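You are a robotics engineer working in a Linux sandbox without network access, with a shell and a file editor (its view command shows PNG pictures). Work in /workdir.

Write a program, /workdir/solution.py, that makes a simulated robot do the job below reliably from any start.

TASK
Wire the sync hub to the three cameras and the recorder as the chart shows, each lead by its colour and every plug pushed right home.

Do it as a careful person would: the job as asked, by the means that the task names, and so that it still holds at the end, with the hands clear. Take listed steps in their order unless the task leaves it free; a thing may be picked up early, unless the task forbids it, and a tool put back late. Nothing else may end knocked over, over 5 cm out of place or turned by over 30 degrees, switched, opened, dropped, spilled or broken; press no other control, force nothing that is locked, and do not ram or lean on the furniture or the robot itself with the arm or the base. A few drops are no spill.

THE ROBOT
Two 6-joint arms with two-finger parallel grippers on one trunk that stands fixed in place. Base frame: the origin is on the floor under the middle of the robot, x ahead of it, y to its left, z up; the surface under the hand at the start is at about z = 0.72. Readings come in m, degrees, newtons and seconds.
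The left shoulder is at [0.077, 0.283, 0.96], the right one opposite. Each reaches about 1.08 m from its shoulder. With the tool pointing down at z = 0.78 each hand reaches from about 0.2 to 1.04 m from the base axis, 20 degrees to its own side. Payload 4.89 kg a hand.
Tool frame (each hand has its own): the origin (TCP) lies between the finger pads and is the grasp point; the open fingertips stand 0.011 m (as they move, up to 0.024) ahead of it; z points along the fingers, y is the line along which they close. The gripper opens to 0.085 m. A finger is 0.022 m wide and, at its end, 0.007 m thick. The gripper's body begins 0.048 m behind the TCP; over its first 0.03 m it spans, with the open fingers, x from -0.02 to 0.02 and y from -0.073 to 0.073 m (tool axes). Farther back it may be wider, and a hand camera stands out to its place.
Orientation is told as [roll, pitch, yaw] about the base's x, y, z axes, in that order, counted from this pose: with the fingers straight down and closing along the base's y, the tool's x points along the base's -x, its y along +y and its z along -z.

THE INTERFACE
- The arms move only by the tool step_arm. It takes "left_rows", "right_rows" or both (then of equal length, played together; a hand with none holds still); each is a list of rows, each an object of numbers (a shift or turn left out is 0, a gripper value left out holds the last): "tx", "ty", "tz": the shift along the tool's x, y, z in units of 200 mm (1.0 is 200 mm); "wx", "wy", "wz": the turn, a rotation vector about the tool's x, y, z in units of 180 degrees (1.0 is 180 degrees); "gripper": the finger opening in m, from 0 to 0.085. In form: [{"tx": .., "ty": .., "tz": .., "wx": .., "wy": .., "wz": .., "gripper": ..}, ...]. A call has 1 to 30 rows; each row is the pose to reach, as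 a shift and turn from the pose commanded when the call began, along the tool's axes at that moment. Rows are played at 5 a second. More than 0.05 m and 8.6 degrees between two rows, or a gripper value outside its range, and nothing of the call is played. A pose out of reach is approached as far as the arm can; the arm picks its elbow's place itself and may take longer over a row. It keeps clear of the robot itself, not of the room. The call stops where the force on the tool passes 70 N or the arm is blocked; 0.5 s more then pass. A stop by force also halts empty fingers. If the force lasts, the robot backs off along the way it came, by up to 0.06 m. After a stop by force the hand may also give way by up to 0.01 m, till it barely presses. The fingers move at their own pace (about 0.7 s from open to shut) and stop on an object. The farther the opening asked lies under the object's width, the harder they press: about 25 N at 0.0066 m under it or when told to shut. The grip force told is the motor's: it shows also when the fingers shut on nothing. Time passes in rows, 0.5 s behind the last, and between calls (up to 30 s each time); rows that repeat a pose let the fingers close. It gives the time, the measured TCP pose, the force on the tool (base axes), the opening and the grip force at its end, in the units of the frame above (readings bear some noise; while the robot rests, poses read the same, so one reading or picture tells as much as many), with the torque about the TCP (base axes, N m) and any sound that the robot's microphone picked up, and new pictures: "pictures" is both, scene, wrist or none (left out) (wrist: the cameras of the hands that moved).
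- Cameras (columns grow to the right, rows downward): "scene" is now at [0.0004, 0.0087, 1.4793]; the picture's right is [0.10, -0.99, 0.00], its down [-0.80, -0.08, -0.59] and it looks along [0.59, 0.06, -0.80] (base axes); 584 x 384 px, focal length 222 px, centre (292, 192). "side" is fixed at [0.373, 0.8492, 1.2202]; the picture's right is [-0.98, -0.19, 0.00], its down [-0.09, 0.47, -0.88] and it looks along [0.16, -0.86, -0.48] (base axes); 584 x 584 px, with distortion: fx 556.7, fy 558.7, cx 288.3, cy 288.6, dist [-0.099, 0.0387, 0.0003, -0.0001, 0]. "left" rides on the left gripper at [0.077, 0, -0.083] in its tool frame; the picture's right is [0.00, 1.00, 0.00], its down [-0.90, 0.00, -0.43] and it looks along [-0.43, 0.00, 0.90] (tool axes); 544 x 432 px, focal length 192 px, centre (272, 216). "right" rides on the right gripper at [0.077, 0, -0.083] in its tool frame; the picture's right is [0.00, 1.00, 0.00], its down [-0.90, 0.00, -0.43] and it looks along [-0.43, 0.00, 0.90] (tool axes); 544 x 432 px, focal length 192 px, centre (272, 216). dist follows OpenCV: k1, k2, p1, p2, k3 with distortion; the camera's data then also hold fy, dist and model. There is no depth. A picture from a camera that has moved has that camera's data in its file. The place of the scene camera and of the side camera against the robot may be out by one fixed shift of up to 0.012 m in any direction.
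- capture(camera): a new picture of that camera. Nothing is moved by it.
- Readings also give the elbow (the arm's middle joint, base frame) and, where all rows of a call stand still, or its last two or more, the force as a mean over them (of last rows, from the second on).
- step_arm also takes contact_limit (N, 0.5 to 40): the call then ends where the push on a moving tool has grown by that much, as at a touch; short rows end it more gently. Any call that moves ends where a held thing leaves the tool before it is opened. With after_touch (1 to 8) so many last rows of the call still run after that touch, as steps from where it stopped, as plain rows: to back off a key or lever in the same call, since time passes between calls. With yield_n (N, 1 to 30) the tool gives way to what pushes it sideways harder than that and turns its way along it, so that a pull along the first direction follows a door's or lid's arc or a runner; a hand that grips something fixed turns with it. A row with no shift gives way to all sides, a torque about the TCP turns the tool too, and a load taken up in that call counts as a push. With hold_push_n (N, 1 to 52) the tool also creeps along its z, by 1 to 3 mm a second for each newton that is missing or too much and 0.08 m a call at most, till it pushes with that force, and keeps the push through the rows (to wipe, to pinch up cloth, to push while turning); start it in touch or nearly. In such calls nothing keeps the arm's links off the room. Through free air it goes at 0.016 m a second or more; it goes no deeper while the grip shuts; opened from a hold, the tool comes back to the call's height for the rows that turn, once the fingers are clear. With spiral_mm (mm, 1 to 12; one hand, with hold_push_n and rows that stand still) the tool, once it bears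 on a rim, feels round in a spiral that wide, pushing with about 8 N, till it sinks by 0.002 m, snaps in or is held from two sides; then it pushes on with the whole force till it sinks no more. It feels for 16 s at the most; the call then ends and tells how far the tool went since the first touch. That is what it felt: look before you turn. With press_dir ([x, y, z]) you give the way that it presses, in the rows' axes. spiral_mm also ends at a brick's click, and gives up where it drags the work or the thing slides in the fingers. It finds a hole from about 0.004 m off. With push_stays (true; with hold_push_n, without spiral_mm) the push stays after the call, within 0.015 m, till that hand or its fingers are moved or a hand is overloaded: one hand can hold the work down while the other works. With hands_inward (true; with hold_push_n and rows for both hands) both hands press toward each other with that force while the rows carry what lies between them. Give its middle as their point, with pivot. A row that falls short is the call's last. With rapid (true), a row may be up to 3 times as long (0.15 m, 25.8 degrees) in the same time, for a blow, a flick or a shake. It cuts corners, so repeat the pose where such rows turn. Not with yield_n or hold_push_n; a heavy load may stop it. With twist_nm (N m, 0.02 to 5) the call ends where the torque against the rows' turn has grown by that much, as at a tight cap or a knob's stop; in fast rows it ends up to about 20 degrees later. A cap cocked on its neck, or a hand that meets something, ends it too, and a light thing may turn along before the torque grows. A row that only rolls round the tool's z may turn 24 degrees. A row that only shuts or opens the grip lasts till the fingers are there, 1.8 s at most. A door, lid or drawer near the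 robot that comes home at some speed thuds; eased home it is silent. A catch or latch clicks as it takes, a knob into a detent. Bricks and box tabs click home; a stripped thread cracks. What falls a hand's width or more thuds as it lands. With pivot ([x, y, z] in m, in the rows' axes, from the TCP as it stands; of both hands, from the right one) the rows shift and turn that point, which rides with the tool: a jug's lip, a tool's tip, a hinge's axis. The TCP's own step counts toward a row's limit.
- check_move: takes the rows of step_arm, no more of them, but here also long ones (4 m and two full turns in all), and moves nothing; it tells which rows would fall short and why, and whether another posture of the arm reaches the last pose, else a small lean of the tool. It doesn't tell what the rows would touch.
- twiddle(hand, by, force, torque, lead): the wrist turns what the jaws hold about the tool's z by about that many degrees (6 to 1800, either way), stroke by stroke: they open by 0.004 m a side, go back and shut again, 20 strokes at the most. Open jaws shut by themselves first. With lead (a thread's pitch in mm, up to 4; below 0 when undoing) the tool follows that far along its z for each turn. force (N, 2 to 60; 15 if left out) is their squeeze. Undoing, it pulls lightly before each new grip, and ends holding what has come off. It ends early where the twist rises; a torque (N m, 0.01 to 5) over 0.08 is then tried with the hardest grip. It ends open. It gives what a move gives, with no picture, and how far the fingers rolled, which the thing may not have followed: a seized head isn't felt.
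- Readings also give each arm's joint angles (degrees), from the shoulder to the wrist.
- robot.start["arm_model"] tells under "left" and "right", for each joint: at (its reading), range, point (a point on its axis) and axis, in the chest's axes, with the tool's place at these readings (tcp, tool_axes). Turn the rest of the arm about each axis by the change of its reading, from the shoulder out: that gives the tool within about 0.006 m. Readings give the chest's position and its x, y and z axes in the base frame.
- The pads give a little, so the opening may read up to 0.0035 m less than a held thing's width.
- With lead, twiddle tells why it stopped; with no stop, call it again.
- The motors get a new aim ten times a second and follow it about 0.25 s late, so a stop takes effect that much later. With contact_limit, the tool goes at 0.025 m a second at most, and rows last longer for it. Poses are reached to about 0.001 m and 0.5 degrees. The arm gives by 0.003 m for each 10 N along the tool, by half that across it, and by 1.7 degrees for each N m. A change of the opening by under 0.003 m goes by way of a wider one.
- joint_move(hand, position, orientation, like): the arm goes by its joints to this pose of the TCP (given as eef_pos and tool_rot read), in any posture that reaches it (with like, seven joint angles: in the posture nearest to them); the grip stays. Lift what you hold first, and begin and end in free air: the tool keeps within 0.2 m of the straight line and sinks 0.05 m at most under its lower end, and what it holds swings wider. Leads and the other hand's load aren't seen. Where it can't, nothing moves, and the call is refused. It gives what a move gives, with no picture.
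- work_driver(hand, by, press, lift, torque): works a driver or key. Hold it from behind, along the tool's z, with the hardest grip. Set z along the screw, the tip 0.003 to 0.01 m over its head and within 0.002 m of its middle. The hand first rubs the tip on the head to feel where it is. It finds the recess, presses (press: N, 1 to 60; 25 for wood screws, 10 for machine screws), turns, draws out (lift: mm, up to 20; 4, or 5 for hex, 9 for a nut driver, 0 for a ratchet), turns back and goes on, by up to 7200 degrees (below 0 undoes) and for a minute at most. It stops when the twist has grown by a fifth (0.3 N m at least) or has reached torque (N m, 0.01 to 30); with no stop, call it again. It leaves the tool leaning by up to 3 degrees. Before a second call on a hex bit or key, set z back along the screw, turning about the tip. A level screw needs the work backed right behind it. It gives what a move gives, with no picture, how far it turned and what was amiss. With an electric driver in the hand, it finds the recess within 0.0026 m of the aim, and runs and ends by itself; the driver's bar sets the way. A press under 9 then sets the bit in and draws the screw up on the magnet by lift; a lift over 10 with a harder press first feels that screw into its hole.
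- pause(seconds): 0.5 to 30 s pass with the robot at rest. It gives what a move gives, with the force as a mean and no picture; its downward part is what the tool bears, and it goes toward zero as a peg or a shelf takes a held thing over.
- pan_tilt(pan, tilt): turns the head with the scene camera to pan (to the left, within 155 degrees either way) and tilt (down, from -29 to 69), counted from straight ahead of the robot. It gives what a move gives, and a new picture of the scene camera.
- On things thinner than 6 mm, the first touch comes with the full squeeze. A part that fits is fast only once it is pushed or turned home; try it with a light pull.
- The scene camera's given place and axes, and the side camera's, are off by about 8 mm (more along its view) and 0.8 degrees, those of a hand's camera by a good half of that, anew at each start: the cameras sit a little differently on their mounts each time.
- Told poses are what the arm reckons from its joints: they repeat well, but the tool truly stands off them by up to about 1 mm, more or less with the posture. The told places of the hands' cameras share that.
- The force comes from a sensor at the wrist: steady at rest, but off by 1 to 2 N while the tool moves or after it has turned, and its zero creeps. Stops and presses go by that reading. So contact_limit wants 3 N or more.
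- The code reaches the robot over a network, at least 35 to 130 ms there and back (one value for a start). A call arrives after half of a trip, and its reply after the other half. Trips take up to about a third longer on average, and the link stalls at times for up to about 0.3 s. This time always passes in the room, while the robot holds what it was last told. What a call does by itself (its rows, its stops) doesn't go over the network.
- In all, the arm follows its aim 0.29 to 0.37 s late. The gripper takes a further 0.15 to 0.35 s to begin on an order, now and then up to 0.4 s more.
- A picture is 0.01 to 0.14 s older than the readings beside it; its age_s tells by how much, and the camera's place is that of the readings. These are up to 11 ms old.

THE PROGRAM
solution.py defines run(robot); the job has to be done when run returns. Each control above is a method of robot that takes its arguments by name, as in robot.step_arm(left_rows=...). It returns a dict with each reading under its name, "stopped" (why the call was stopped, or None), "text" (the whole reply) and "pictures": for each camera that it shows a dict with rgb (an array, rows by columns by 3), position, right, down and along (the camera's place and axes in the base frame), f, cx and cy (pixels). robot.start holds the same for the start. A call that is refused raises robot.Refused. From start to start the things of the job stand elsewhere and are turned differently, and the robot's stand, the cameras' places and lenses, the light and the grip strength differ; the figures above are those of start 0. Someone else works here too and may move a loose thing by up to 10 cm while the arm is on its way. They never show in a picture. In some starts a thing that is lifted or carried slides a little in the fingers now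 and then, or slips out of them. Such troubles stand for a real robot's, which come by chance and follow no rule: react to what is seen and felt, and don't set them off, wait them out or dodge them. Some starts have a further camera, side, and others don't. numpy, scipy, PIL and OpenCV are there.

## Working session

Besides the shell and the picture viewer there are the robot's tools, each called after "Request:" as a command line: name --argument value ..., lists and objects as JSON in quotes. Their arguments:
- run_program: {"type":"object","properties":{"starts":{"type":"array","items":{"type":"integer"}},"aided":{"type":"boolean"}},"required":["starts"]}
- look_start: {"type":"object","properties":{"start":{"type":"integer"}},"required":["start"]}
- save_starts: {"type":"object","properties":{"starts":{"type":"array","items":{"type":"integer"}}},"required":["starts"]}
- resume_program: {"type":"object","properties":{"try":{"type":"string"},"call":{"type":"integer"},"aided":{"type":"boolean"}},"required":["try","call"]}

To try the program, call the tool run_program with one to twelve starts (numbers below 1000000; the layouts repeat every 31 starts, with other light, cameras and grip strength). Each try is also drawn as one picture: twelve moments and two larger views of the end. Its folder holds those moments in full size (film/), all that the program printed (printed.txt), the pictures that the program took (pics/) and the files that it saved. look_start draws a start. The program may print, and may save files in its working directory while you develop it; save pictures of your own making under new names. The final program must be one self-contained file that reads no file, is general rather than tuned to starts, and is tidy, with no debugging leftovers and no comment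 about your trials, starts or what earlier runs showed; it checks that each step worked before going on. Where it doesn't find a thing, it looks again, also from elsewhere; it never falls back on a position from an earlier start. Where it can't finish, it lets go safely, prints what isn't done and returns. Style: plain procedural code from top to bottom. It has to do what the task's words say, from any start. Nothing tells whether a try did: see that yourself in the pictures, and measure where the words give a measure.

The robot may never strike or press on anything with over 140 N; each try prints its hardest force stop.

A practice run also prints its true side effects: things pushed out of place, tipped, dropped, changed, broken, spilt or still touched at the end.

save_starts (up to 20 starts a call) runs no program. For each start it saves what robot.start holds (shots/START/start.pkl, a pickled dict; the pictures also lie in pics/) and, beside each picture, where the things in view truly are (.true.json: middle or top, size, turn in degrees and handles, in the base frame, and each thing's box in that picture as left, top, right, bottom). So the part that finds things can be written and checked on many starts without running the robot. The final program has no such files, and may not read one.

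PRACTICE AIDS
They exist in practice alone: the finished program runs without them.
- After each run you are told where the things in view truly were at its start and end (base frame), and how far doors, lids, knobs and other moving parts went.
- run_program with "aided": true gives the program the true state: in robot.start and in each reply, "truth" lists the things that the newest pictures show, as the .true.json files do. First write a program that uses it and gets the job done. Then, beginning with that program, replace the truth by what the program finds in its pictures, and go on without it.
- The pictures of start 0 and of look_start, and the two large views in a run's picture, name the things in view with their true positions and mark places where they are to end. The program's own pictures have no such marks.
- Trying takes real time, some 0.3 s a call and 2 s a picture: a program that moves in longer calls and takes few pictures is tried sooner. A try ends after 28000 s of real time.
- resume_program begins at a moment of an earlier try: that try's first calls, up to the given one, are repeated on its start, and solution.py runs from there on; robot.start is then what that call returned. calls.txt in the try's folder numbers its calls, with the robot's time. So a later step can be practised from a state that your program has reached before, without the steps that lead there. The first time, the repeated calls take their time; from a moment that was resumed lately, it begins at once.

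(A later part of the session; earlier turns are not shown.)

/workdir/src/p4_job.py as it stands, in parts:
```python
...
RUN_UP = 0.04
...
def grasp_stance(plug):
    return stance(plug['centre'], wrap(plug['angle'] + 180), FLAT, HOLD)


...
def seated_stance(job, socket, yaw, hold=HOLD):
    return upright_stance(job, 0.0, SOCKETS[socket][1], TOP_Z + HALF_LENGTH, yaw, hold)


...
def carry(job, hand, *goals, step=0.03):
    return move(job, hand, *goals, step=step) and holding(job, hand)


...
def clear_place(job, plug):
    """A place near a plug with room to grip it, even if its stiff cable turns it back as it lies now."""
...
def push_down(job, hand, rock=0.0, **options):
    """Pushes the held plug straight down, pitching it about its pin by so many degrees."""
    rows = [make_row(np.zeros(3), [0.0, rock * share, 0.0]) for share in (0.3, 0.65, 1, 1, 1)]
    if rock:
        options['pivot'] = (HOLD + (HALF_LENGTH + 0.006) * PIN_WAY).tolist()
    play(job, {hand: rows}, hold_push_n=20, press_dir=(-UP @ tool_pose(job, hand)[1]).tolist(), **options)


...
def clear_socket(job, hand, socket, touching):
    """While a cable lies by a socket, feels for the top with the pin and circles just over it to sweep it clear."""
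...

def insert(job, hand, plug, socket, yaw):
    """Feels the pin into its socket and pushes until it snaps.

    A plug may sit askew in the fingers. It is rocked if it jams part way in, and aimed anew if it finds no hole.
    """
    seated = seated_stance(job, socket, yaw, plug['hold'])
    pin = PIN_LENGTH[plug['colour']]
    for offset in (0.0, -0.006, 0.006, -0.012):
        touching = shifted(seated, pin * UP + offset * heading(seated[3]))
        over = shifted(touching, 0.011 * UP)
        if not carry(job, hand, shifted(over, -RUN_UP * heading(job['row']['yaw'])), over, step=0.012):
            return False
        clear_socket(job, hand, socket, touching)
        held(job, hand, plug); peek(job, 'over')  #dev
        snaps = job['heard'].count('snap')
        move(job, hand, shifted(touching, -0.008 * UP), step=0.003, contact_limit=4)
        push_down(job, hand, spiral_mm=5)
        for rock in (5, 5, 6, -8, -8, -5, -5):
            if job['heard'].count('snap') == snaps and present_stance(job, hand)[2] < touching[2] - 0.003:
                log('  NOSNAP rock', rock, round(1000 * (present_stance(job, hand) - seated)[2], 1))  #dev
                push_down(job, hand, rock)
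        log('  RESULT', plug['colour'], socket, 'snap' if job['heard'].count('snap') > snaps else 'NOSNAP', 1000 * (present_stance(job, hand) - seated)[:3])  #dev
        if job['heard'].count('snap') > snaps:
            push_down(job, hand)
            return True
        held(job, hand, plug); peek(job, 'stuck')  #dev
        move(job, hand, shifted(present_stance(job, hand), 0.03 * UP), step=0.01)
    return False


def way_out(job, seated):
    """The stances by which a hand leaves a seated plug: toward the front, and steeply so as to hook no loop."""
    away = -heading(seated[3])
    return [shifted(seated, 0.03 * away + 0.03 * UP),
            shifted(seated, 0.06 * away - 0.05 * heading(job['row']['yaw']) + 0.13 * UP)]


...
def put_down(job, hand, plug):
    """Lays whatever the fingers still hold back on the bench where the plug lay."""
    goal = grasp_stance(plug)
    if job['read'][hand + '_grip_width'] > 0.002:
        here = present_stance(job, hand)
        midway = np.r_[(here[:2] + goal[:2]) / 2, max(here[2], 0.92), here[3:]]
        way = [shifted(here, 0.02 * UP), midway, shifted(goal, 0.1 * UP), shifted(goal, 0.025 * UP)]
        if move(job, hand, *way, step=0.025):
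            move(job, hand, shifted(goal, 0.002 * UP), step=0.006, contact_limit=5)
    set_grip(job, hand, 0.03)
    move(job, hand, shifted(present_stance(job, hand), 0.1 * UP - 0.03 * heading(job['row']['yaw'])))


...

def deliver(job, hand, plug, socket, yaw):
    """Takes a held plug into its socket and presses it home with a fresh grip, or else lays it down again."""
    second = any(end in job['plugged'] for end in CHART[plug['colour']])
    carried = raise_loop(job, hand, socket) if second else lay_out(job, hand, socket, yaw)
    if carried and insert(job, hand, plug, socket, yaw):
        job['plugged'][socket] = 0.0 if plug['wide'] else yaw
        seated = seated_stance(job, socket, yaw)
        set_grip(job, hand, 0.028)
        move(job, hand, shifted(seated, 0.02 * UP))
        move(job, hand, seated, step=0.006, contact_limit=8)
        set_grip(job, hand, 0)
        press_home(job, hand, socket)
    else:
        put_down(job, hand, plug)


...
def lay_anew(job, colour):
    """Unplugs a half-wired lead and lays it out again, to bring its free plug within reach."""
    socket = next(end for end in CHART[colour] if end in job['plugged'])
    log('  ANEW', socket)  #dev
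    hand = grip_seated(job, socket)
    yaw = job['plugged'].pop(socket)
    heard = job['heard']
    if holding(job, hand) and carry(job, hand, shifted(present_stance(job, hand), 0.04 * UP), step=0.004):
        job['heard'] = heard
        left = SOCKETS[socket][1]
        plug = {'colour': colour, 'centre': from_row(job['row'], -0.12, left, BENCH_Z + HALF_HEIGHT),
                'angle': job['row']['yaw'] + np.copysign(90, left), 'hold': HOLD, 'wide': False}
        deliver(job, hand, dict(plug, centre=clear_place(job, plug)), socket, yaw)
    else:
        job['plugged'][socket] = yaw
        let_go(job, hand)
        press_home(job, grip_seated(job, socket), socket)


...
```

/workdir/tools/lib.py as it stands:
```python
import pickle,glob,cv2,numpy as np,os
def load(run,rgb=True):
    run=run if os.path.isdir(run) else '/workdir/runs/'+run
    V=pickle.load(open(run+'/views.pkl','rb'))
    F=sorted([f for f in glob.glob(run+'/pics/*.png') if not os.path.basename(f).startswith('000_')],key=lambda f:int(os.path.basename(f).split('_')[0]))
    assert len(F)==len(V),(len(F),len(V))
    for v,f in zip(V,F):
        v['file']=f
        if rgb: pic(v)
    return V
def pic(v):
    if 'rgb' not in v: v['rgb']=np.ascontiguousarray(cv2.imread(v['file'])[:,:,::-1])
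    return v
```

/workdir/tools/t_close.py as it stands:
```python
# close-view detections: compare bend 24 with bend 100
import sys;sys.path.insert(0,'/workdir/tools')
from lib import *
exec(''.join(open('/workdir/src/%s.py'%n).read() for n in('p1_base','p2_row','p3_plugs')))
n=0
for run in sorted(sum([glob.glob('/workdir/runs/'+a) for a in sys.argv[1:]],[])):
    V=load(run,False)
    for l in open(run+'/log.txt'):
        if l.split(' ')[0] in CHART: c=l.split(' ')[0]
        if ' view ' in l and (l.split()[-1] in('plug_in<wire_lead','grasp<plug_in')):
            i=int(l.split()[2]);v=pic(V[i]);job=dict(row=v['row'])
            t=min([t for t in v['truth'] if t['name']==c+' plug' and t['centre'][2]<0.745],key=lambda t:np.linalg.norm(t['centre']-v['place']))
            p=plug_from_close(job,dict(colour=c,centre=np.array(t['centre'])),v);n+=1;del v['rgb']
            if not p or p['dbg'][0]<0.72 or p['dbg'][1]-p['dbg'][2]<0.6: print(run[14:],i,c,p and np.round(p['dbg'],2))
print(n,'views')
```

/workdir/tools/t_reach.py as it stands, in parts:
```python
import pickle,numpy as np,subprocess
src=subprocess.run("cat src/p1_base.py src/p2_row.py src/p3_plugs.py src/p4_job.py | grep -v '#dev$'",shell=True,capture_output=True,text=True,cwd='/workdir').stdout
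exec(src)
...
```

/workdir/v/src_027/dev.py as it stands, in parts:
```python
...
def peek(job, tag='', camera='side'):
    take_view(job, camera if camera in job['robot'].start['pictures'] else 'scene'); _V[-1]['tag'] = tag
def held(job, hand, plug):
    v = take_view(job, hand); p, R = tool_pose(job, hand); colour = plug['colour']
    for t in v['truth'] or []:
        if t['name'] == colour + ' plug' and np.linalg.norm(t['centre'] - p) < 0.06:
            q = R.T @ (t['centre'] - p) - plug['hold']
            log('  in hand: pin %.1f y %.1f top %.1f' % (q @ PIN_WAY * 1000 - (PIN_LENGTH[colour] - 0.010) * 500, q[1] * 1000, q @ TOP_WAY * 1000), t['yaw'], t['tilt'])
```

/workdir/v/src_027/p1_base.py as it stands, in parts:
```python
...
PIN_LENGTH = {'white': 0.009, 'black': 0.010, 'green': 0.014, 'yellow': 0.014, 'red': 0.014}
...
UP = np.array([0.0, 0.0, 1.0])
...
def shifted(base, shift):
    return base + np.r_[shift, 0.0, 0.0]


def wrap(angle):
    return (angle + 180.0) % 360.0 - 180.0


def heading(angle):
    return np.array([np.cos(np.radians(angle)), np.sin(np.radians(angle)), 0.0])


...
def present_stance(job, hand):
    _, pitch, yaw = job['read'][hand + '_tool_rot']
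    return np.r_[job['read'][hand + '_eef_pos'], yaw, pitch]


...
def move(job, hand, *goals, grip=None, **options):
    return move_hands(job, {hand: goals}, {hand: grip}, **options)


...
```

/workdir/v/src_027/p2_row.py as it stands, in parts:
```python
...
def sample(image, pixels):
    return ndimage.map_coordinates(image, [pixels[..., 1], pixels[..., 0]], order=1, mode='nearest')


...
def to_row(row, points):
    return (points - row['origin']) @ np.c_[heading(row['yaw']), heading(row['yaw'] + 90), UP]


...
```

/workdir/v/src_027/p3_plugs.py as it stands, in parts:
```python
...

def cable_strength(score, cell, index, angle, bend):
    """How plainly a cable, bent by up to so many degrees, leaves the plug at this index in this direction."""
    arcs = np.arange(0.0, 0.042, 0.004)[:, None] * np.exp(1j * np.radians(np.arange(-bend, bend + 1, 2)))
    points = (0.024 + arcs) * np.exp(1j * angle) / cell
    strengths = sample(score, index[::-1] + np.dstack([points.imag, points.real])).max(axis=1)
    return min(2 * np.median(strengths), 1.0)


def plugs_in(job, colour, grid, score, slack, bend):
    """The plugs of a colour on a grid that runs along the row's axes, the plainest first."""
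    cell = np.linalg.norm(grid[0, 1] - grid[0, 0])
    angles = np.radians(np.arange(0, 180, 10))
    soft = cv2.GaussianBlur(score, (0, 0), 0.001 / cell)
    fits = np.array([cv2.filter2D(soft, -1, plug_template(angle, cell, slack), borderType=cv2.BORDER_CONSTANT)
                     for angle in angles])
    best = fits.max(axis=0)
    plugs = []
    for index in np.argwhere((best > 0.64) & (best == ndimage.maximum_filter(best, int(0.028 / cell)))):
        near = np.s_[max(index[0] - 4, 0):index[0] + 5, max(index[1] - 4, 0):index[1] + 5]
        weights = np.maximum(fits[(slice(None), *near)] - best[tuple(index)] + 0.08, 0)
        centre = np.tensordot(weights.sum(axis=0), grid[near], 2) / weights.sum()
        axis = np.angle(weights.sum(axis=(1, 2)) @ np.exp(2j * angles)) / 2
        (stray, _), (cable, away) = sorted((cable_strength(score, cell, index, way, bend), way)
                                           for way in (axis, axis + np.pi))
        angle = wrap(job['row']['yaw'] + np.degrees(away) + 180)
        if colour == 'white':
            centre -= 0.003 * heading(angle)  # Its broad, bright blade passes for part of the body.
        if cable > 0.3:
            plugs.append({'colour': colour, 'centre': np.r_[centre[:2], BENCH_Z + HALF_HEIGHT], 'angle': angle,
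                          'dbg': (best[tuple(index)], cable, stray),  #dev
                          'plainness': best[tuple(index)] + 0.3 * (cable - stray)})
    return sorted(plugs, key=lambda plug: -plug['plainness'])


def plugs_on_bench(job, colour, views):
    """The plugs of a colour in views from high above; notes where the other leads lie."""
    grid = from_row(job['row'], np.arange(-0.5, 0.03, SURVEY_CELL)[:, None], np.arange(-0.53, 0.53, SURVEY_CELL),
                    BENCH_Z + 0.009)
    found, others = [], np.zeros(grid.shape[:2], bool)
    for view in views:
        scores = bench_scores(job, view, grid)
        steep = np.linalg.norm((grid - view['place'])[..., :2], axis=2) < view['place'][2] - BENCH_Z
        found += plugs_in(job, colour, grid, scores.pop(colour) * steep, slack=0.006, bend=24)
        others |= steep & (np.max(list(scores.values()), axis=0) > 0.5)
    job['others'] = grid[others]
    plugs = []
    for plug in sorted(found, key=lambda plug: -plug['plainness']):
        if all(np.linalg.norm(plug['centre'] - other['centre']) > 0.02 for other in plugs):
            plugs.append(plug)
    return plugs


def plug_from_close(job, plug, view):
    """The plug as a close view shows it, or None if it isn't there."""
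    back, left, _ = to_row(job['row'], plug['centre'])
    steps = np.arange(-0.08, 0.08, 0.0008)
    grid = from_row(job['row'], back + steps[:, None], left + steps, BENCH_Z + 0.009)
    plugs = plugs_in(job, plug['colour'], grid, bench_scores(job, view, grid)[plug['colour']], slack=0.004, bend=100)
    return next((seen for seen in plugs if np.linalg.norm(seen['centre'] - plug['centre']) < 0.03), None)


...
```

```bash
cd /workdir && python3 - <<'E'
import glob,re
for f in sorted(glob.glob('runs/01[0-9]_*/log.txt')):
    L=open(f).read().splitlines()
    for i,l in enumerate(L):
        if 'push_down<insert' in l and ' insert<' in L[i-1]:
            dt=int(l.split()[1][1:])-int(L[i-1].split()[1][1:])
            if dt>12 or 'STOP' not in l:
                k=next(j for j in range(i,len(L)) if 'RESULT' in L[j])
                h=next(L[j] for j in range(i,0,-1) if 'in hand' in L[j])
                print(f[5:-8],dt,'STOP' in l,'snap' in l,sum('rock' in x for x in L[i:k]),L[k].split('[')[0][9:],'tilt',h.split()[-1])
E
tail -12 tools/t_close.py
```

```text
010_start59 14 True True 0 yellow hub X snap  tilt 1
011_start33 15 True True 0 green hub Z snap  tilt 0
011_start35 16 True False 0 green hub Z NOSNAP  tilt 8
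011_start35 17 False False 0 green hub Z NOSNAP  tilt 8
011_start35 14 True False 0 green hub Z NOSNAP  tilt 24
011_start35 18 False False 0 green hub Z NOSNAP  tilt 26
011_start35 14 True False 0 green hub Z NOSNAP  tilt 27
011_start35 17 False False 0 green hub Z NOSNAP  tilt 40
011_start36 16 True True 0 green wrist camera snap  tilt 4
011_start36 17 True True 0 yellow hub X snap  tilt 3
011_start38 17 True True 0 yellow table camera snap  tilt 0
011_start39 17 False False 0 black hub power NOSNAP  tilt 4
011_start42 18 True True 0 red head camera snap  tilt 3
011_start44 14 True True 0 red hub Y snap  tilt 0
012_start33 17 False False 0 green wrist camera NOSNAP  tilt 16
012_start33 17 False False 0 green wrist camera NOSNAP  tilt 17
012_start33 17 False False 0 yellow hub X NOSNAP  tilt 22
012_start33 17 False False 0 yellow hub X NOSNAP  tilt 22
012_start33 14 True False 7 yellow hub X NOSNAP  tilt 22
012_start33 17 False False 0 yellow hub X NOSNAP  tilt 25
012_start35 17 False False 0 green wrist camera NOSNAP  tilt 16
012_start35 18 False False 0 green wrist camera NOSNAP  tilt 18
012_start35 17 False False 0 green wrist camera NOSNAP  tilt 22
012_start35 17 False False 0 yellow table camera NOSNAP  tilt 23
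012_start35 18 False False 0 yellow table camera NOSNAP  tilt 26
012_start35 17 False False 7 yellow table camera NOSNAP  tilt 28
012_start35 18 False False 7 yellow table camera NOSNAP  tilt 33
012_start35 13 True True 0 red head camera snap  tilt 1
014_start43 15 True True 0 green hub Z snap  tilt 1
014_start46 13 True True 0 yellow table camera snap  tilt 1
014_start47 18 False True 0 black hub power snap  tilt 1
014_start47 14 True True 0 green hub Z snap  tilt 0
014_start47 18 True True 0 red head camera snap  tilt 3
014_start53 13 True True 0 yellow hub X snap  tilt 1
014_start54 13 True True 0 red head camera snap  tilt 0
014_start55 16 True True 0 red hub Y snap  tilt 0
014_start56 14 True True 0 green hub Z snap  tilt 1
014_start56 15 True True 0 red hub Y snap  tilt 0
015_start61 18 True True 0 red hub Y snap  tilt 1
015_start64 15 True True 0 red head camera snap  tilt 1
015_start64 13 True True 0 yellow table camera snap  tilt 1
015_start66 18 False False 5 yellow table camera snap  tilt 1
015_start66 15 True True 0 yellow hub X snap  tilt 1
015_start69 13 True False 4 yellow table camera snap  tilt 0
015_start70 14 True True 0 red head camera snap  tilt 1
015_start77 13 True True 0 green hub Z snap  tilt 1
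015_start86 15 True True 0 green wrist camera snap  tilt 4
015_start86 14 True True 0 red hub Y snap  tilt 1
016_start67 14 True True 0 yellow hub X snap  tilt 1
016_start73 18 False False 1 yellow table camera snap  tilt 0
016_start76 14 True False 1 white hub data NOSNAP  tilt 23
016_start76 15 True True 0 white hub data snap  tilt 21
016_start79 14 True True 0 white recorder data snap  tilt 4
016_start79 15 True True 0 green hub Z snap  tilt 0
017_start82 15 True True 0 yellow table camera snap  tilt 1
017_start84 17 False False 7 red hub Y NOSNAP  tilt 2
017_start84 18 False False 7 red hub Y NOSNAP  tilt 2
017_start85 18 True True 0 yellow table camera snap  tilt 0
018_start91 18 True True 0 green hub Z snap  tilt 7
018_start91 13 True True 0 red hub Y snap  tilt 1
018_start91 13 True True 0 black recorder power snap  tilt 1
018_start95 15 True True 0 black hub power snap  tilt 5
018_start97 17 False False 0 yellow table camera NOSNAP  tilt 14
018_start97 17 False False 0 yellow table camera NOSNAP  tilt 24
018_start97 17 False False 7 yellow table camera NOSNAP  tilt 29
018_start97 18 False False 7 yellow table camera NOSNAP  tilt 66
018_start97 17 False False 7 black hub power NOSNAP  tilt 1
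018_start97 15 True False 7 black hub power NOSNAP  tilt 4
018_start97 17 False False 1 black hub power NOSNAP  tilt 1
018_start97 17 False False 7 black hub power NOSNAP  tilt 2
018_start97 17 False False 2 black hub power NOSNAP  tilt 3
018_start97 17 False False 7 black hub power NOSNAP  tilt 5
018_start97 17 False False 7 black hub power NOSNAP  tilt 10
018_start97 13 True True 0 yellow hub X snap  tilt 1
018_start99 13 True True 0 green hub Z snap  tilt 1
019_start102 15 True True 0 green hub Z snap  tilt 0
019_start102 14 True True 0 red hub Y snap  tilt 1
019_start104 18 True True 0 yellow hub X snap  tilt 1
019_start106 16 True True 0 yellow table camera snap  tilt 1
019_start106 15 True True 0 black recorder power snap  tilt 0
019_start110 17 True True 0 red hub Y snap  tilt 1
exec(''.join(open('/workdir/src/%s.py'%n).read() for n in('p1_base','p2_row','p3_plugs')))
n=0
for run in sorted(sum([glob.glob('/workdir/runs/'+a) for a in sys.argv[1:]],[])):
    V=load(run,False)
    for l in open(run+'/log.txt'):
        if l.split(' ')[0] in CHART: c=l.split(' ')[0]
        if ' view ' in l and (l.split()[-1] in('plug_in<wire_lead','grasp<plug_in')):
            i=int(l.split()[2]);v=pic(V[i]);job=dict(row=v['row'])
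            t=min([t for t in v['truth'] if t['name']==c+' plug' and t['centre'][2]<0.745],key=lambda t:np.linalg.norm(t['centre']-v['place']))
            p=plug_from_close(job,dict(colour=c,centre=np.array(t['centre'])),v);n+=1;del v['rgb']
            if not p or p['dbg'][0]<0.72 or p['dbg'][1]-p['dbg'][2]<0.6: print(run[14:],i,c,p and np.round(p['dbg'],2))
print(n,'views')
```

```bash
cd /workdir && python3 - <<'E'
s=open('src/p4_job.py').read()
a=s.index('def insert(');b=s.index('def way_out')
s=s[:a]+'''def insert(job, hand, plug, socket, yaw):
    """Feels the pin into its socket and pushes until it snaps; a plug that jams part way in is rocked."""
    touching = shifted(seated_stance(job, socket, yaw, plug['hold']), PIN_LENGTH[plug['colour']] * UP)
    over = shifted(touching, 0.011 * UP)
    if not carry(job, hand, shifted(over, -RUN_UP * heading(job['row']['yaw'])), over, step=0.012):
        return False
    clear_socket(job, hand, socket, touching)
    held(job, hand, plug); peek(job, 'over')  #dev
    snaps = job['heard'].count('snap')
    move(job, hand, shifted(touching, -0.008 * UP), step=0.003, contact_limit=4)
    push_down(job, hand, spiral_mm=5)
    for rock in (5, 5, 6, -8, -8, -5, -5):
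        if job['heard'].count('snap') == snaps and present_stance(job, hand)[2] < touching[2] - 0.003:
            log('  NOSNAP rock', rock, round(1000 * (present_stance(job, hand) - touching)[2], 1))  #dev
            push_down(job, hand, rock)
    log('  RESULT', plug['colour'], socket, 'snap' if job['heard'].count('snap') > snaps else 'NOSNAP', 1000 * ((present_stance(job, hand) - touching)[:3] + PIN_LENGTH[plug['colour']] * UP))  #dev
    if job['heard'].count('snap') == snaps:
        move(job, hand, shifted(present_stance(job, hand), 0.03 * UP), step=0.01)
        return False
    push_down(job, hand)
    return True


'''+s[b:]
old='''    """Lays whatever the fingers still hold back on the bench where the plug lay."""
    goal = grasp_stance(plug)
'''
assert old in s
s=s.replace(old,'''    """Lays whatever the fingers still hold back on the bench, near where the plug lay."""
    goal = grasp_stance(dict(plug, centre=clear_place(job, plug)))
''')
old="deliver(job, hand, dict(plug, centre=clear_place(job, plug)), socket, yaw)"
assert old in s
s=s.replace(old,"deliver(job, hand, plug, socket, yaw)")
open('src/p4_job.py','w').write(s)

s=open('src/p3_plugs.py').read()
a=s.index('def cable_strength');b=s.index('def plugs_in')
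s=s[:a]+'''def cable_strength(score, cell, index, angle, length):
    """How plainly a piece of cable of this length leaves the plug at this index in this direction."""
    arcs = np.arange(0.0, length, 0.004)[:, None] * np.exp(1j * np.radians(np.arange(-24, 25, 2)))
    points = (0.024 + arcs + 1j * np.linspace(-0.002, 0.002, 25)) * np.exp(1j * angle) / cell
    strengths = sample(score, index[::-1] + np.dstack([points.imag, points.real])).max(axis=1)
    return min(2 * np.median(strengths), 1.0)


'''+s[b:]
s=s.replace("slack, bend):","slack):").replace(", bend=24","").replace(", bend=100","")
old=s[s.index("        (stray, _), (cable, away)"):s.index("        angle = wrap(job['row']['yaw'] + np.degrees(away)")]
new='''        ends = [(*(cable_strength(score, cell, index, way, length) for length in (0.01, 0.042)), way)
                for way in (axis, axis + np.pi)]
        (*strays, _), (stub, cable, away) = sorted(ends, key=lambda end: end[0] + 0.7 * end[1])
'''
s=s.replace(old,new)
s=s.replace("        if cable > 0.3:\n","""        # A kinked cable shows as a mere stub. That will do in front of the devices, where only leads lie.
        if cable > 0.3 or (stub > 0.6 and abs(to_row(job['row'], centre)[1]) < 0.33):
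""")
s=s.replace("(best[tuple(index)], cable, stray)","(best[tuple(index)], cable, strays[1], stub, strays[0])").replace("0.3 * (cable - stray)","0.15 * (stub + cable - sum(strays))")
open('src/p3_plugs.py','w').write(s)
E
cat > tools/t_cmp.py <<'E'
# old (v/src_027) against new detector on survey + close views of aided runs
import sys;sys.path.insert(0,'/workdir/tools')
from lib import *
O={};N={}
for d,G in (('v/src_027',O),('src',N)): exec(''.join(open('/workdir/%s/%s.py'%(d,n)).read() for n in('p1_base','p2_row','p3_plugs')),G)
cache={}
def bs(job,view,grid,f=N['bench_scores']):
    k=(view['n'],grid.shape,grid[0,0,0])
    if k not in cache: cache[k]=f(job,view,grid)
    return dict(cache[k])
O['bench_scores']=N['bench_scores']=bs
n=0
d=lambda job,P:[(N['to_row'](job['row'],p['centre'])[:2].round(2).tolist(),round(p['angle']))+((np.round(p['dbg'],1).tolist(),) if len(p['dbg'])>3 else ()) for p in P if p]
key=lambda P:sorted((round(p['centre'][1],3),round(p['angle'])) for p in P if p)
for run in sorted(sum([glob.glob('/workdir/runs/'+a) for a in sys.argv[1:]],[])):
    V=load(run,False);L=open(run+'/log.txt').read().splitlines()
    for k,l in enumerate(L):
        cache.clear()
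        if l.split(' ')[0] in N['CHART']:
            c=l.split(' ')[0]; i=int(L[k-1].split('view ')[1].split()[0]);W=[pic(V[i-2]),pic(V[i-1])];job=dict(row=W[0]['row'])
            a,b=(G['plugs_on_bench'](job,c,W) for G in (O,N))
        elif ' view ' in l and (l.split()[-1] in('plug_in<wire_lead','grasp<plug_in')):
            i=int(l.split()[2]);v=pic(V[i]);W=[v];job=dict(row=v['row'])
            T=[t for t in v['truth'] if t['name']==c+' plug' and t['centre'][2]<0.745]
            if not T: continue
            t=min(T,key=lambda t:np.linalg.norm(t['centre']-v['place']))
            a,b=([G['plug_from_close'](job,dict(colour=c,centre=np.array(t['centre'])),v)] for G in (O,N))
        else: continue
        n+=1
        if key(a)!=key(b): print(run[14:],i,c,len(W),'OLD',d(job,a),'NEW',d(job,b))
        for v in W: del v['rgb']
print(n,'cases')
E
(timeout 550 python3 tools/t_cmp.py '01[45]_*' '011_*' > /tmp/a.txt 2>&1 &  timeout 550 python3 tools/t_cmp.py '01[6-9]_*' > /tmp/b.txt 2>&1; wait); cat /tmp/a.txt /tmp/b.txt | cut -c1-260 | head -40
```

```text
011_start33 82 yellow 2 OLD [([-0.11, -0.14], 156)] NEW [([-0.11, -0.14], 156, [0.9, 1.0, 0.0, 1.0, 0.0]), ([-0.06, 0.1], 148, [1.0, 0.0, 0.0, 0.699999988079071, 0.0])]
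011_start33 86 yellow 2 OLD [([-0.11, -0.18], 140)] NEW [([-0.11, -0.18], 140, [0.9, 1.0, 0.0, 1.0, 0.0]), ([-0.06, 0.1], 145, [0.8999999761581421, 0.0, 0.0, 0.6000000238418579, 0.0])]
011_start33 126 yellow 2 OLD [] NEW [([-0.11, -0.29], 133, [0.9, 0.1, 0.0, 1.0, 0.0])]
011_start37 70 yellow 2 OLD [([-0.13, -0.35], -87), ([-0.22, 0.13], 91)] NEW [([-0.13, -0.35], -87, [0.9, 1.0, 0.0, 1.0, 0.0]), ([-0.22, 0.13], 89, [0.9, 0.9, 0.0, 1.0, 0.0])]
014_start55 21 white 2 OLD [([-0.36, -0.1], 164)] NEW [([-0.36, -0.09], 165, [0.8, 1.0, 0.0, 0.9, 0.0])]
015_start57 21 white 2 OLD [([-0.35, -0.09], 160)] NEW [([-0.35, -0.08], 160, [0.8, 1.0, 0.0, 0.9, 0.0])]
015_start57 87 yellow 2 OLD [([-0.17, -0.37], -90), ([-0.16, 0.12], 86)] NEW [([-0.17, -0.37], -90, [0.9, 1.0, 0.0, 1.0, 0.0]), ([-0.16, 0.12], 89, [0.9, 0.7, 0.0, 1.0, 0.0])]
015_start64 21 white 2 OLD [([-0.37, -0.1], 162)] NEW [([-0.37, -0.09], 165, [0.9, 0.5, 0.0, 1.0, 0.0])]
015_start66 21 white 2 OLD [([-0.36, -0.09], 161)] NEW [([-0.36, -0.08], 161, [0.7, 1.0, 0.0, 0.7, 0.0])]
015_start69 26 white 2 OLD [([-0.36, -0.1], 170)] NEW [([-0.36, -0.1], 171, [0.8, 1.0, 0.0, 1.0, 0.0])]
015_start80 21 white 2 OLD [([-0.36, -0.08], 162)] NEW [([-0.36, -0.08], 162, [0.8, 1.0, 0.0, 0.8, 0.0])]
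1163 cases
016_start71 21 white 2 OLD [([-0.33, -0.15], -179)] NEW [([-0.33, -0.14], -179, [0.8, 1.0, 0.0, 1.0, 0.0])]
016_start71 75 yellow 2 OLD [([-0.35, -0.08], 175)] NEW [([-0.35, -0.08], 170, [0.9, 1.0, 0.0, 1.0, 0.0])]
016_start76 21 white 2 OLD [([-0.36, -0.1], 166)] NEW [([-0.36, -0.09], 165, [0.8, 1.0, 0.0, 1.0, 0.0])]
016_start76 69 yellow 2 OLD [([-0.12, 0.12], 74), ([-0.1, -0.37], -83)] NEW [([-0.1, -0.37], -83, [0.9, 1.0, 0.0, 1.0, 0.0]), ([-0.12, 0.12], 71, [0.9, 1.0, 0.0, 1.0, 0.0])]
017_start82 21 white 2 OLD [([-0.36, -0.1], 166)] NEW [([-0.36, -0.09], 166, [0.8, 1.0, 0.0, 1.0, 0.0])]
017_start83 21 white 2 OLD [([-0.32, -0.14], -174)] NEW [([-0.32, -0.14], -171, [0.8, 1.0, 0.0, 1.0, 0.0])]
017_start84 21 white 2 OLD [([-0.36, -0.1], 166)] NEW [([-0.36, -0.09], 166, [0.8, 1.0, 0.0, 1.0, 0.0])]
017_start84 29 green 2 OLD [([-0.13, 0.14], 112), ([-0.09, -0.33], -86)] NEW [([-0.09, -0.33], -86, [0.9, 1.0, 0.0, 1.0, 0.0]), ([-0.13, 0.15], 119, [0.8999999761581421, 0.8999999761581421, 0.0, 1.0, 0.0])]
017_start85 27 white 2 OLD [([-0.36, -0.13], 175)] NEW [([-0.36, -0.12], 176, [0.8, 1.0, 0.0, 1.0, 0.0])]
017_start87 21 white 2 OLD [([-0.35, -0.11], 166)] NEW [([-0.35, -0.1], 166, [0.8, 1.0, 0.0, 1.0, 0.0])]
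018_start89 21 white 2 OLD [([-0.35, -0.1], 165)] NEW [([-0.35, -0.09], 166, [0.8, 1.0, 0.0, 1.0, 0.0])]
018_start90 21 white 2 OLD [([-0.36, -0.09], 162)] NEW [([-0.36, -0.08], 163, [0.8, 1.0, 0.0, 0.7, 0.0])]
018_start97 101 yellow 2 OLD [] NEW [([-0.26, -0.06], 105, [0.9, 0.7, 0.0, 1.0, 0.0])]
018_start97 107 yellow 2 OLD [] NEW [([-0.25, -0.06], 103, [1.0, 1.0, 0.0, 1.0, 0.0])]
018_start97 113 yellow 2 OLD [] NEW [([-0.26, -0.06], 104, [0.9, 0.7, 0.0, 1.0, 0.0])]
018_start97 117 yellow 2 OLD [] NEW [([-0.26, -0.06], 103, [0.9, 0.5, 0.0, 1.0, 0.0])]
018_start97 123 yellow 2 OLD [] NEW [([-0.25, -0.06], 103, [1.0, 0.9, 0.0, 1.0, 0.0])]
018_start97 136 yellow 2 OLD [] NEW [([-0.27, -0.08], 110, [0.9, 0.7, 0.0, 1.0, 0.0])]
018_start97 140 yellow 2 OLD [] NEW [([-0.27, -0.08], 110, [0.9, 0.4, 0.0, 1.0, 0.0])]
018_start98 21 white 2 OLD [([-0.33, -0.12], 167)] NEW [([-0.33, -0.11], 168, [0.8, 1.0, 0.0, 1.0, 0.0])]
019_start102 21 white 2 OLD [([-0.33, -0.15], -177)] NEW [([-0.33, -0.14], -175, [0.8, 1.0, 0.0, 1.0, 0.0])]
019_start105 21 white 2 OLD [([-0.35, -0.1], 162)] NEW [([-0.35, -0.09], 162, [0.8, 1.0, 0.0, 0.7, 0.0])]
019_start105 65 yellow 2 OLD [([-0.16, -0.33], -88), ([-0.17, 0.16], 90)] NEW [([-0.17, 0.16], 88, [0.9, 0.8, 0.0, 1.0, 0.0]), ([-0.16, -0.33], -88, [0.8999999761581421, 0.8999999761581421, 0.0, 1.0, 0.0])]
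019_start107 21 white 2 OLD [([-0.36, -0.1], 164)] NEW [([-0.36, -0.09], 165, [0.8, 1.0, 0.0, 1.0, 0.0])]
019_start107 65 yellow 2 OLD [([-0.1, -0.37], -83), ([-0.14, 0.12], 94)] NEW [([-0.14, 0.12], 90, [0.9, 1.0, 0.0, 1.0, 0.0]), ([-0.1, -0.37], -83, [0.9, 1.0, 0.0, 0.9, 0.0])]
019_start112 21 white 2 OLD [([-0.36, -0.09], 162)] NEW [([-0.36, -0.08], 162, [0.800000011920929, 1.0, 0.0, 0.800000011920929, 0.0])]
1423 cases
```

```bash
cd /workdir && ls src v | head -80 && wc -l src/*.py solution.py
```

```text
src:
dev.py
e1.py
e2.py
e3.py
e4.py
e_common.py
exp_base.py
p1_base.py
p2_row.py
p3_plugs.py
p3_truth.py
p4_job.py
proto.py
x.py
xjob.py

v:
a.png
b.png
c.png
cal.pkl
cal0.pkl
cal1.pkl
cal14.pkl
cal16.pkl
cal17.pkl
cal18.pkl
cal20.pkl
cal27.pkl
cal3.pkl
cal30.pkl
cal5.pkl
cal7.pkl
joint.pkl
m0.png
m1.png
m2.png
obs.pkl
sock.pkl
sol_011.py
sol_014.py
solution_025.py
solution_027.py
src_014
src_017
src_018
src_019
src_025
src_027
    55 src/dev.py
    22 src/e1.py
    40 src/e2.py
    34 src/e3.py
    42 src/e4.py
    15 src/e_common.py
    51 src/exp_base.py
   168 src/p1_base.py
   227 src/p2_row.py
   139 src/p3_plugs.py
    20 src/p3_truth.py
   386 src/p4_job.py
   124 src/proto.py
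    19 src/x.py
     9 src/xjob.py
   902 solution.py
  2253 total
```

```bash
cd /workdir && diff -r v/src_027 src | head -250
```

```text
diff -r v/src_027/p3_plugs.py src/p3_plugs.py
68,71c68,71
< def cable_strength(score, cell, index, angle, bend):
<     """How plainly a cable, bent by up to so many degrees, leaves the plug at this index in this direction."""
<     arcs = np.arange(0.0, 0.042, 0.004)[:, None] * np.exp(1j * np.radians(np.arange(-bend, bend + 1, 2)))
<     points = (0.024 + arcs) * np.exp(1j * angle) / cell
---
> def cable_strength(score, cell, index, angle, length):
>     """How plainly a piece of cable of this length leaves the plug at this index in this direction."""
>     arcs = np.arange(0.0, length, 0.004)[:, None] * np.exp(1j * np.radians(np.arange(-24, 25, 2)))
>     points = (0.024 + arcs + 1j * np.linspace(-0.002, 0.002, 25)) * np.exp(1j * angle) / cell
76c76
< def plugs_in(job, colour, grid, score, slack, bend):
---
> def plugs_in(job, colour, grid, score, slack):
90,91c90,92
<         (stray, _), (cable, away) = sorted((cable_strength(score, cell, index, way, bend), way)
<                                            for way in (axis, axis + np.pi))
---
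>         ends = [(*(cable_strength(score, cell, index, way, length) for length in (0.01, 0.042)), way)
>                 for way in (axis, axis + np.pi)]
>         (*strays, _), (stub, cable, away) = sorted(ends, key=lambda end: end[0] + 0.7 * end[1])
95c96,97
<         if cable > 0.3:
---
>         # A kinked cable shows as a mere stub. That will do in front of the devices, where only leads lie.
>         if cable > 0.3 or (stub > 0.6 and abs(to_row(job['row'], centre)[1]) < 0.33):
97,98c99,100
<                           'dbg': (best[tuple(index)], cable, stray),  #dev
<                           'plainness': best[tuple(index)] + 0.3 * (cable - stray)})
---
>                           'dbg': (best[tuple(index)], cable, strays[1], stub, strays[0]),  #dev
>                           'plainness': best[tuple(index)] + 0.15 * (stub + cable - sum(strays))})
110c112
<         found += plugs_in(job, colour, grid, scores.pop(colour) * steep, slack=0.006, bend=24)
---
>         found += plugs_in(job, colour, grid, scores.pop(colour) * steep, slack=0.006)
125c127
<     plugs = plugs_in(job, plug['colour'], grid, bench_scores(job, view, grid)[plug['colour']], slack=0.004, bend=100)
---
>     plugs = plugs_in(job, plug['colour'], grid, bench_scores(job, view, grid)[plug['colour']], slack=0.004)
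diff -r v/src_027/p4_job.py src/p4_job.py
213,237c213,228
<     """Feels the pin into its socket and pushes until it snaps.
< 
<     A plug may sit askew in the fingers. It is rocked if it jams part way in, and aimed anew if it finds no hole.
<     """
<     seated = seated_stance(job, socket, yaw, plug['hold'])
<     pin = PIN_LENGTH[plug['colour']]
<     for offset in (0.0, -0.006, 0.006, -0.012):
<         touching = shifted(seated, pin * UP + offset * heading(seated[3]))
<         over = shifted(touching, 0.011 * UP)
<         if not carry(job, hand, shifted(over, -RUN_UP * heading(job['row']['yaw'])), over, step=0.012):
<             return False
<         clear_socket(job, hand, socket, touching)
<         held(job, hand, plug); peek(job, 'over')  #dev
<         snaps = job['heard'].count('snap')
<         move(job, hand, shifted(touching, -0.008 * UP), step=0.003, contact_limit=4)
<         push_down(job, hand, spiral_mm=5)
<         for rock in (5, 5, 6, -8, -8, -5, -5):
<             if job['heard'].count('snap') == snaps and present_stance(job, hand)[2] < touching[2] - 0.003:
<                 log('  NOSNAP rock', rock, round(1000 * (present_stance(job, hand) - seated)[2], 1))  #dev
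<                 push_down(job, hand, rock)
<         log('  RESULT', plug['colour'], socket, 'snap' if job['heard'].count('snap') > snaps else 'NOSNAP', 1000 * (present_stance(job, hand) - seated)[:3])  #dev
<         if job['heard'].count('snap') > snaps:
<             push_down(job, hand)
<             return True
<         held(job, hand, plug); peek(job, 'stuck')  #dev
---
>     """Feels the pin into its socket and pushes until it snaps; a plug that jams part way in is rocked."""
>     touching = shifted(seated_stance(job, socket, yaw, plug['hold']), PIN_LENGTH[plug['colour']] * UP)
>     over = shifted(touching, 0.011 * UP)
>     if not carry(job, hand, shifted(over, -RUN_UP * heading(job['row']['yaw'])), over, step=0.012):
>         return False
>     clear_socket(job, hand, socket, touching)
>     held(job, hand, plug); peek(job, 'over')  #dev
>     snaps = job['heard'].count('snap')
>     move(job, hand, shifted(touching, -0.008 * UP), step=0.003, contact_limit=4)
>     push_down(job, hand, spiral_mm=5)
>     for rock in (5, 5, 6, -8, -8, -5, -5):
>         if job['heard'].count('snap') == snaps and present_stance(job, hand)[2] < touching[2] - 0.003:
>             log('  NOSNAP rock', rock, round(1000 * (present_stance(job, hand) - touching)[2], 1))  #dev
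>             push_down(job, hand, rock)
>     log('  RESULT', plug['colour'], socket, 'snap' if job['heard'].count('snap') > snaps else 'NOSNAP', 1000 * ((present_stance(job, hand) - touching)[:3] + PIN_LENGTH[plug['colour']] * UP))  #dev
>     if job['heard'].count('snap') == snaps:
239c230,232
<     return False
---
>         return False
>     push_down(job, hand)
>     return True
277,278c270,271
<     """Lays whatever the fingers still hold back on the bench where the plug lay."""
<     goal = grasp_stance(plug)
---
>     """Lays whatever the fingers still hold back on the bench, near where the plug lay."""
>     goal = grasp_stance(dict(plug, centre=clear_place(job, plug)))
344c337
<         deliver(job, hand, dict(plug, centre=clear_place(job, plug)), socket, yaw)
---
>         deliver(job, hand, plug, socket, yaw)
```

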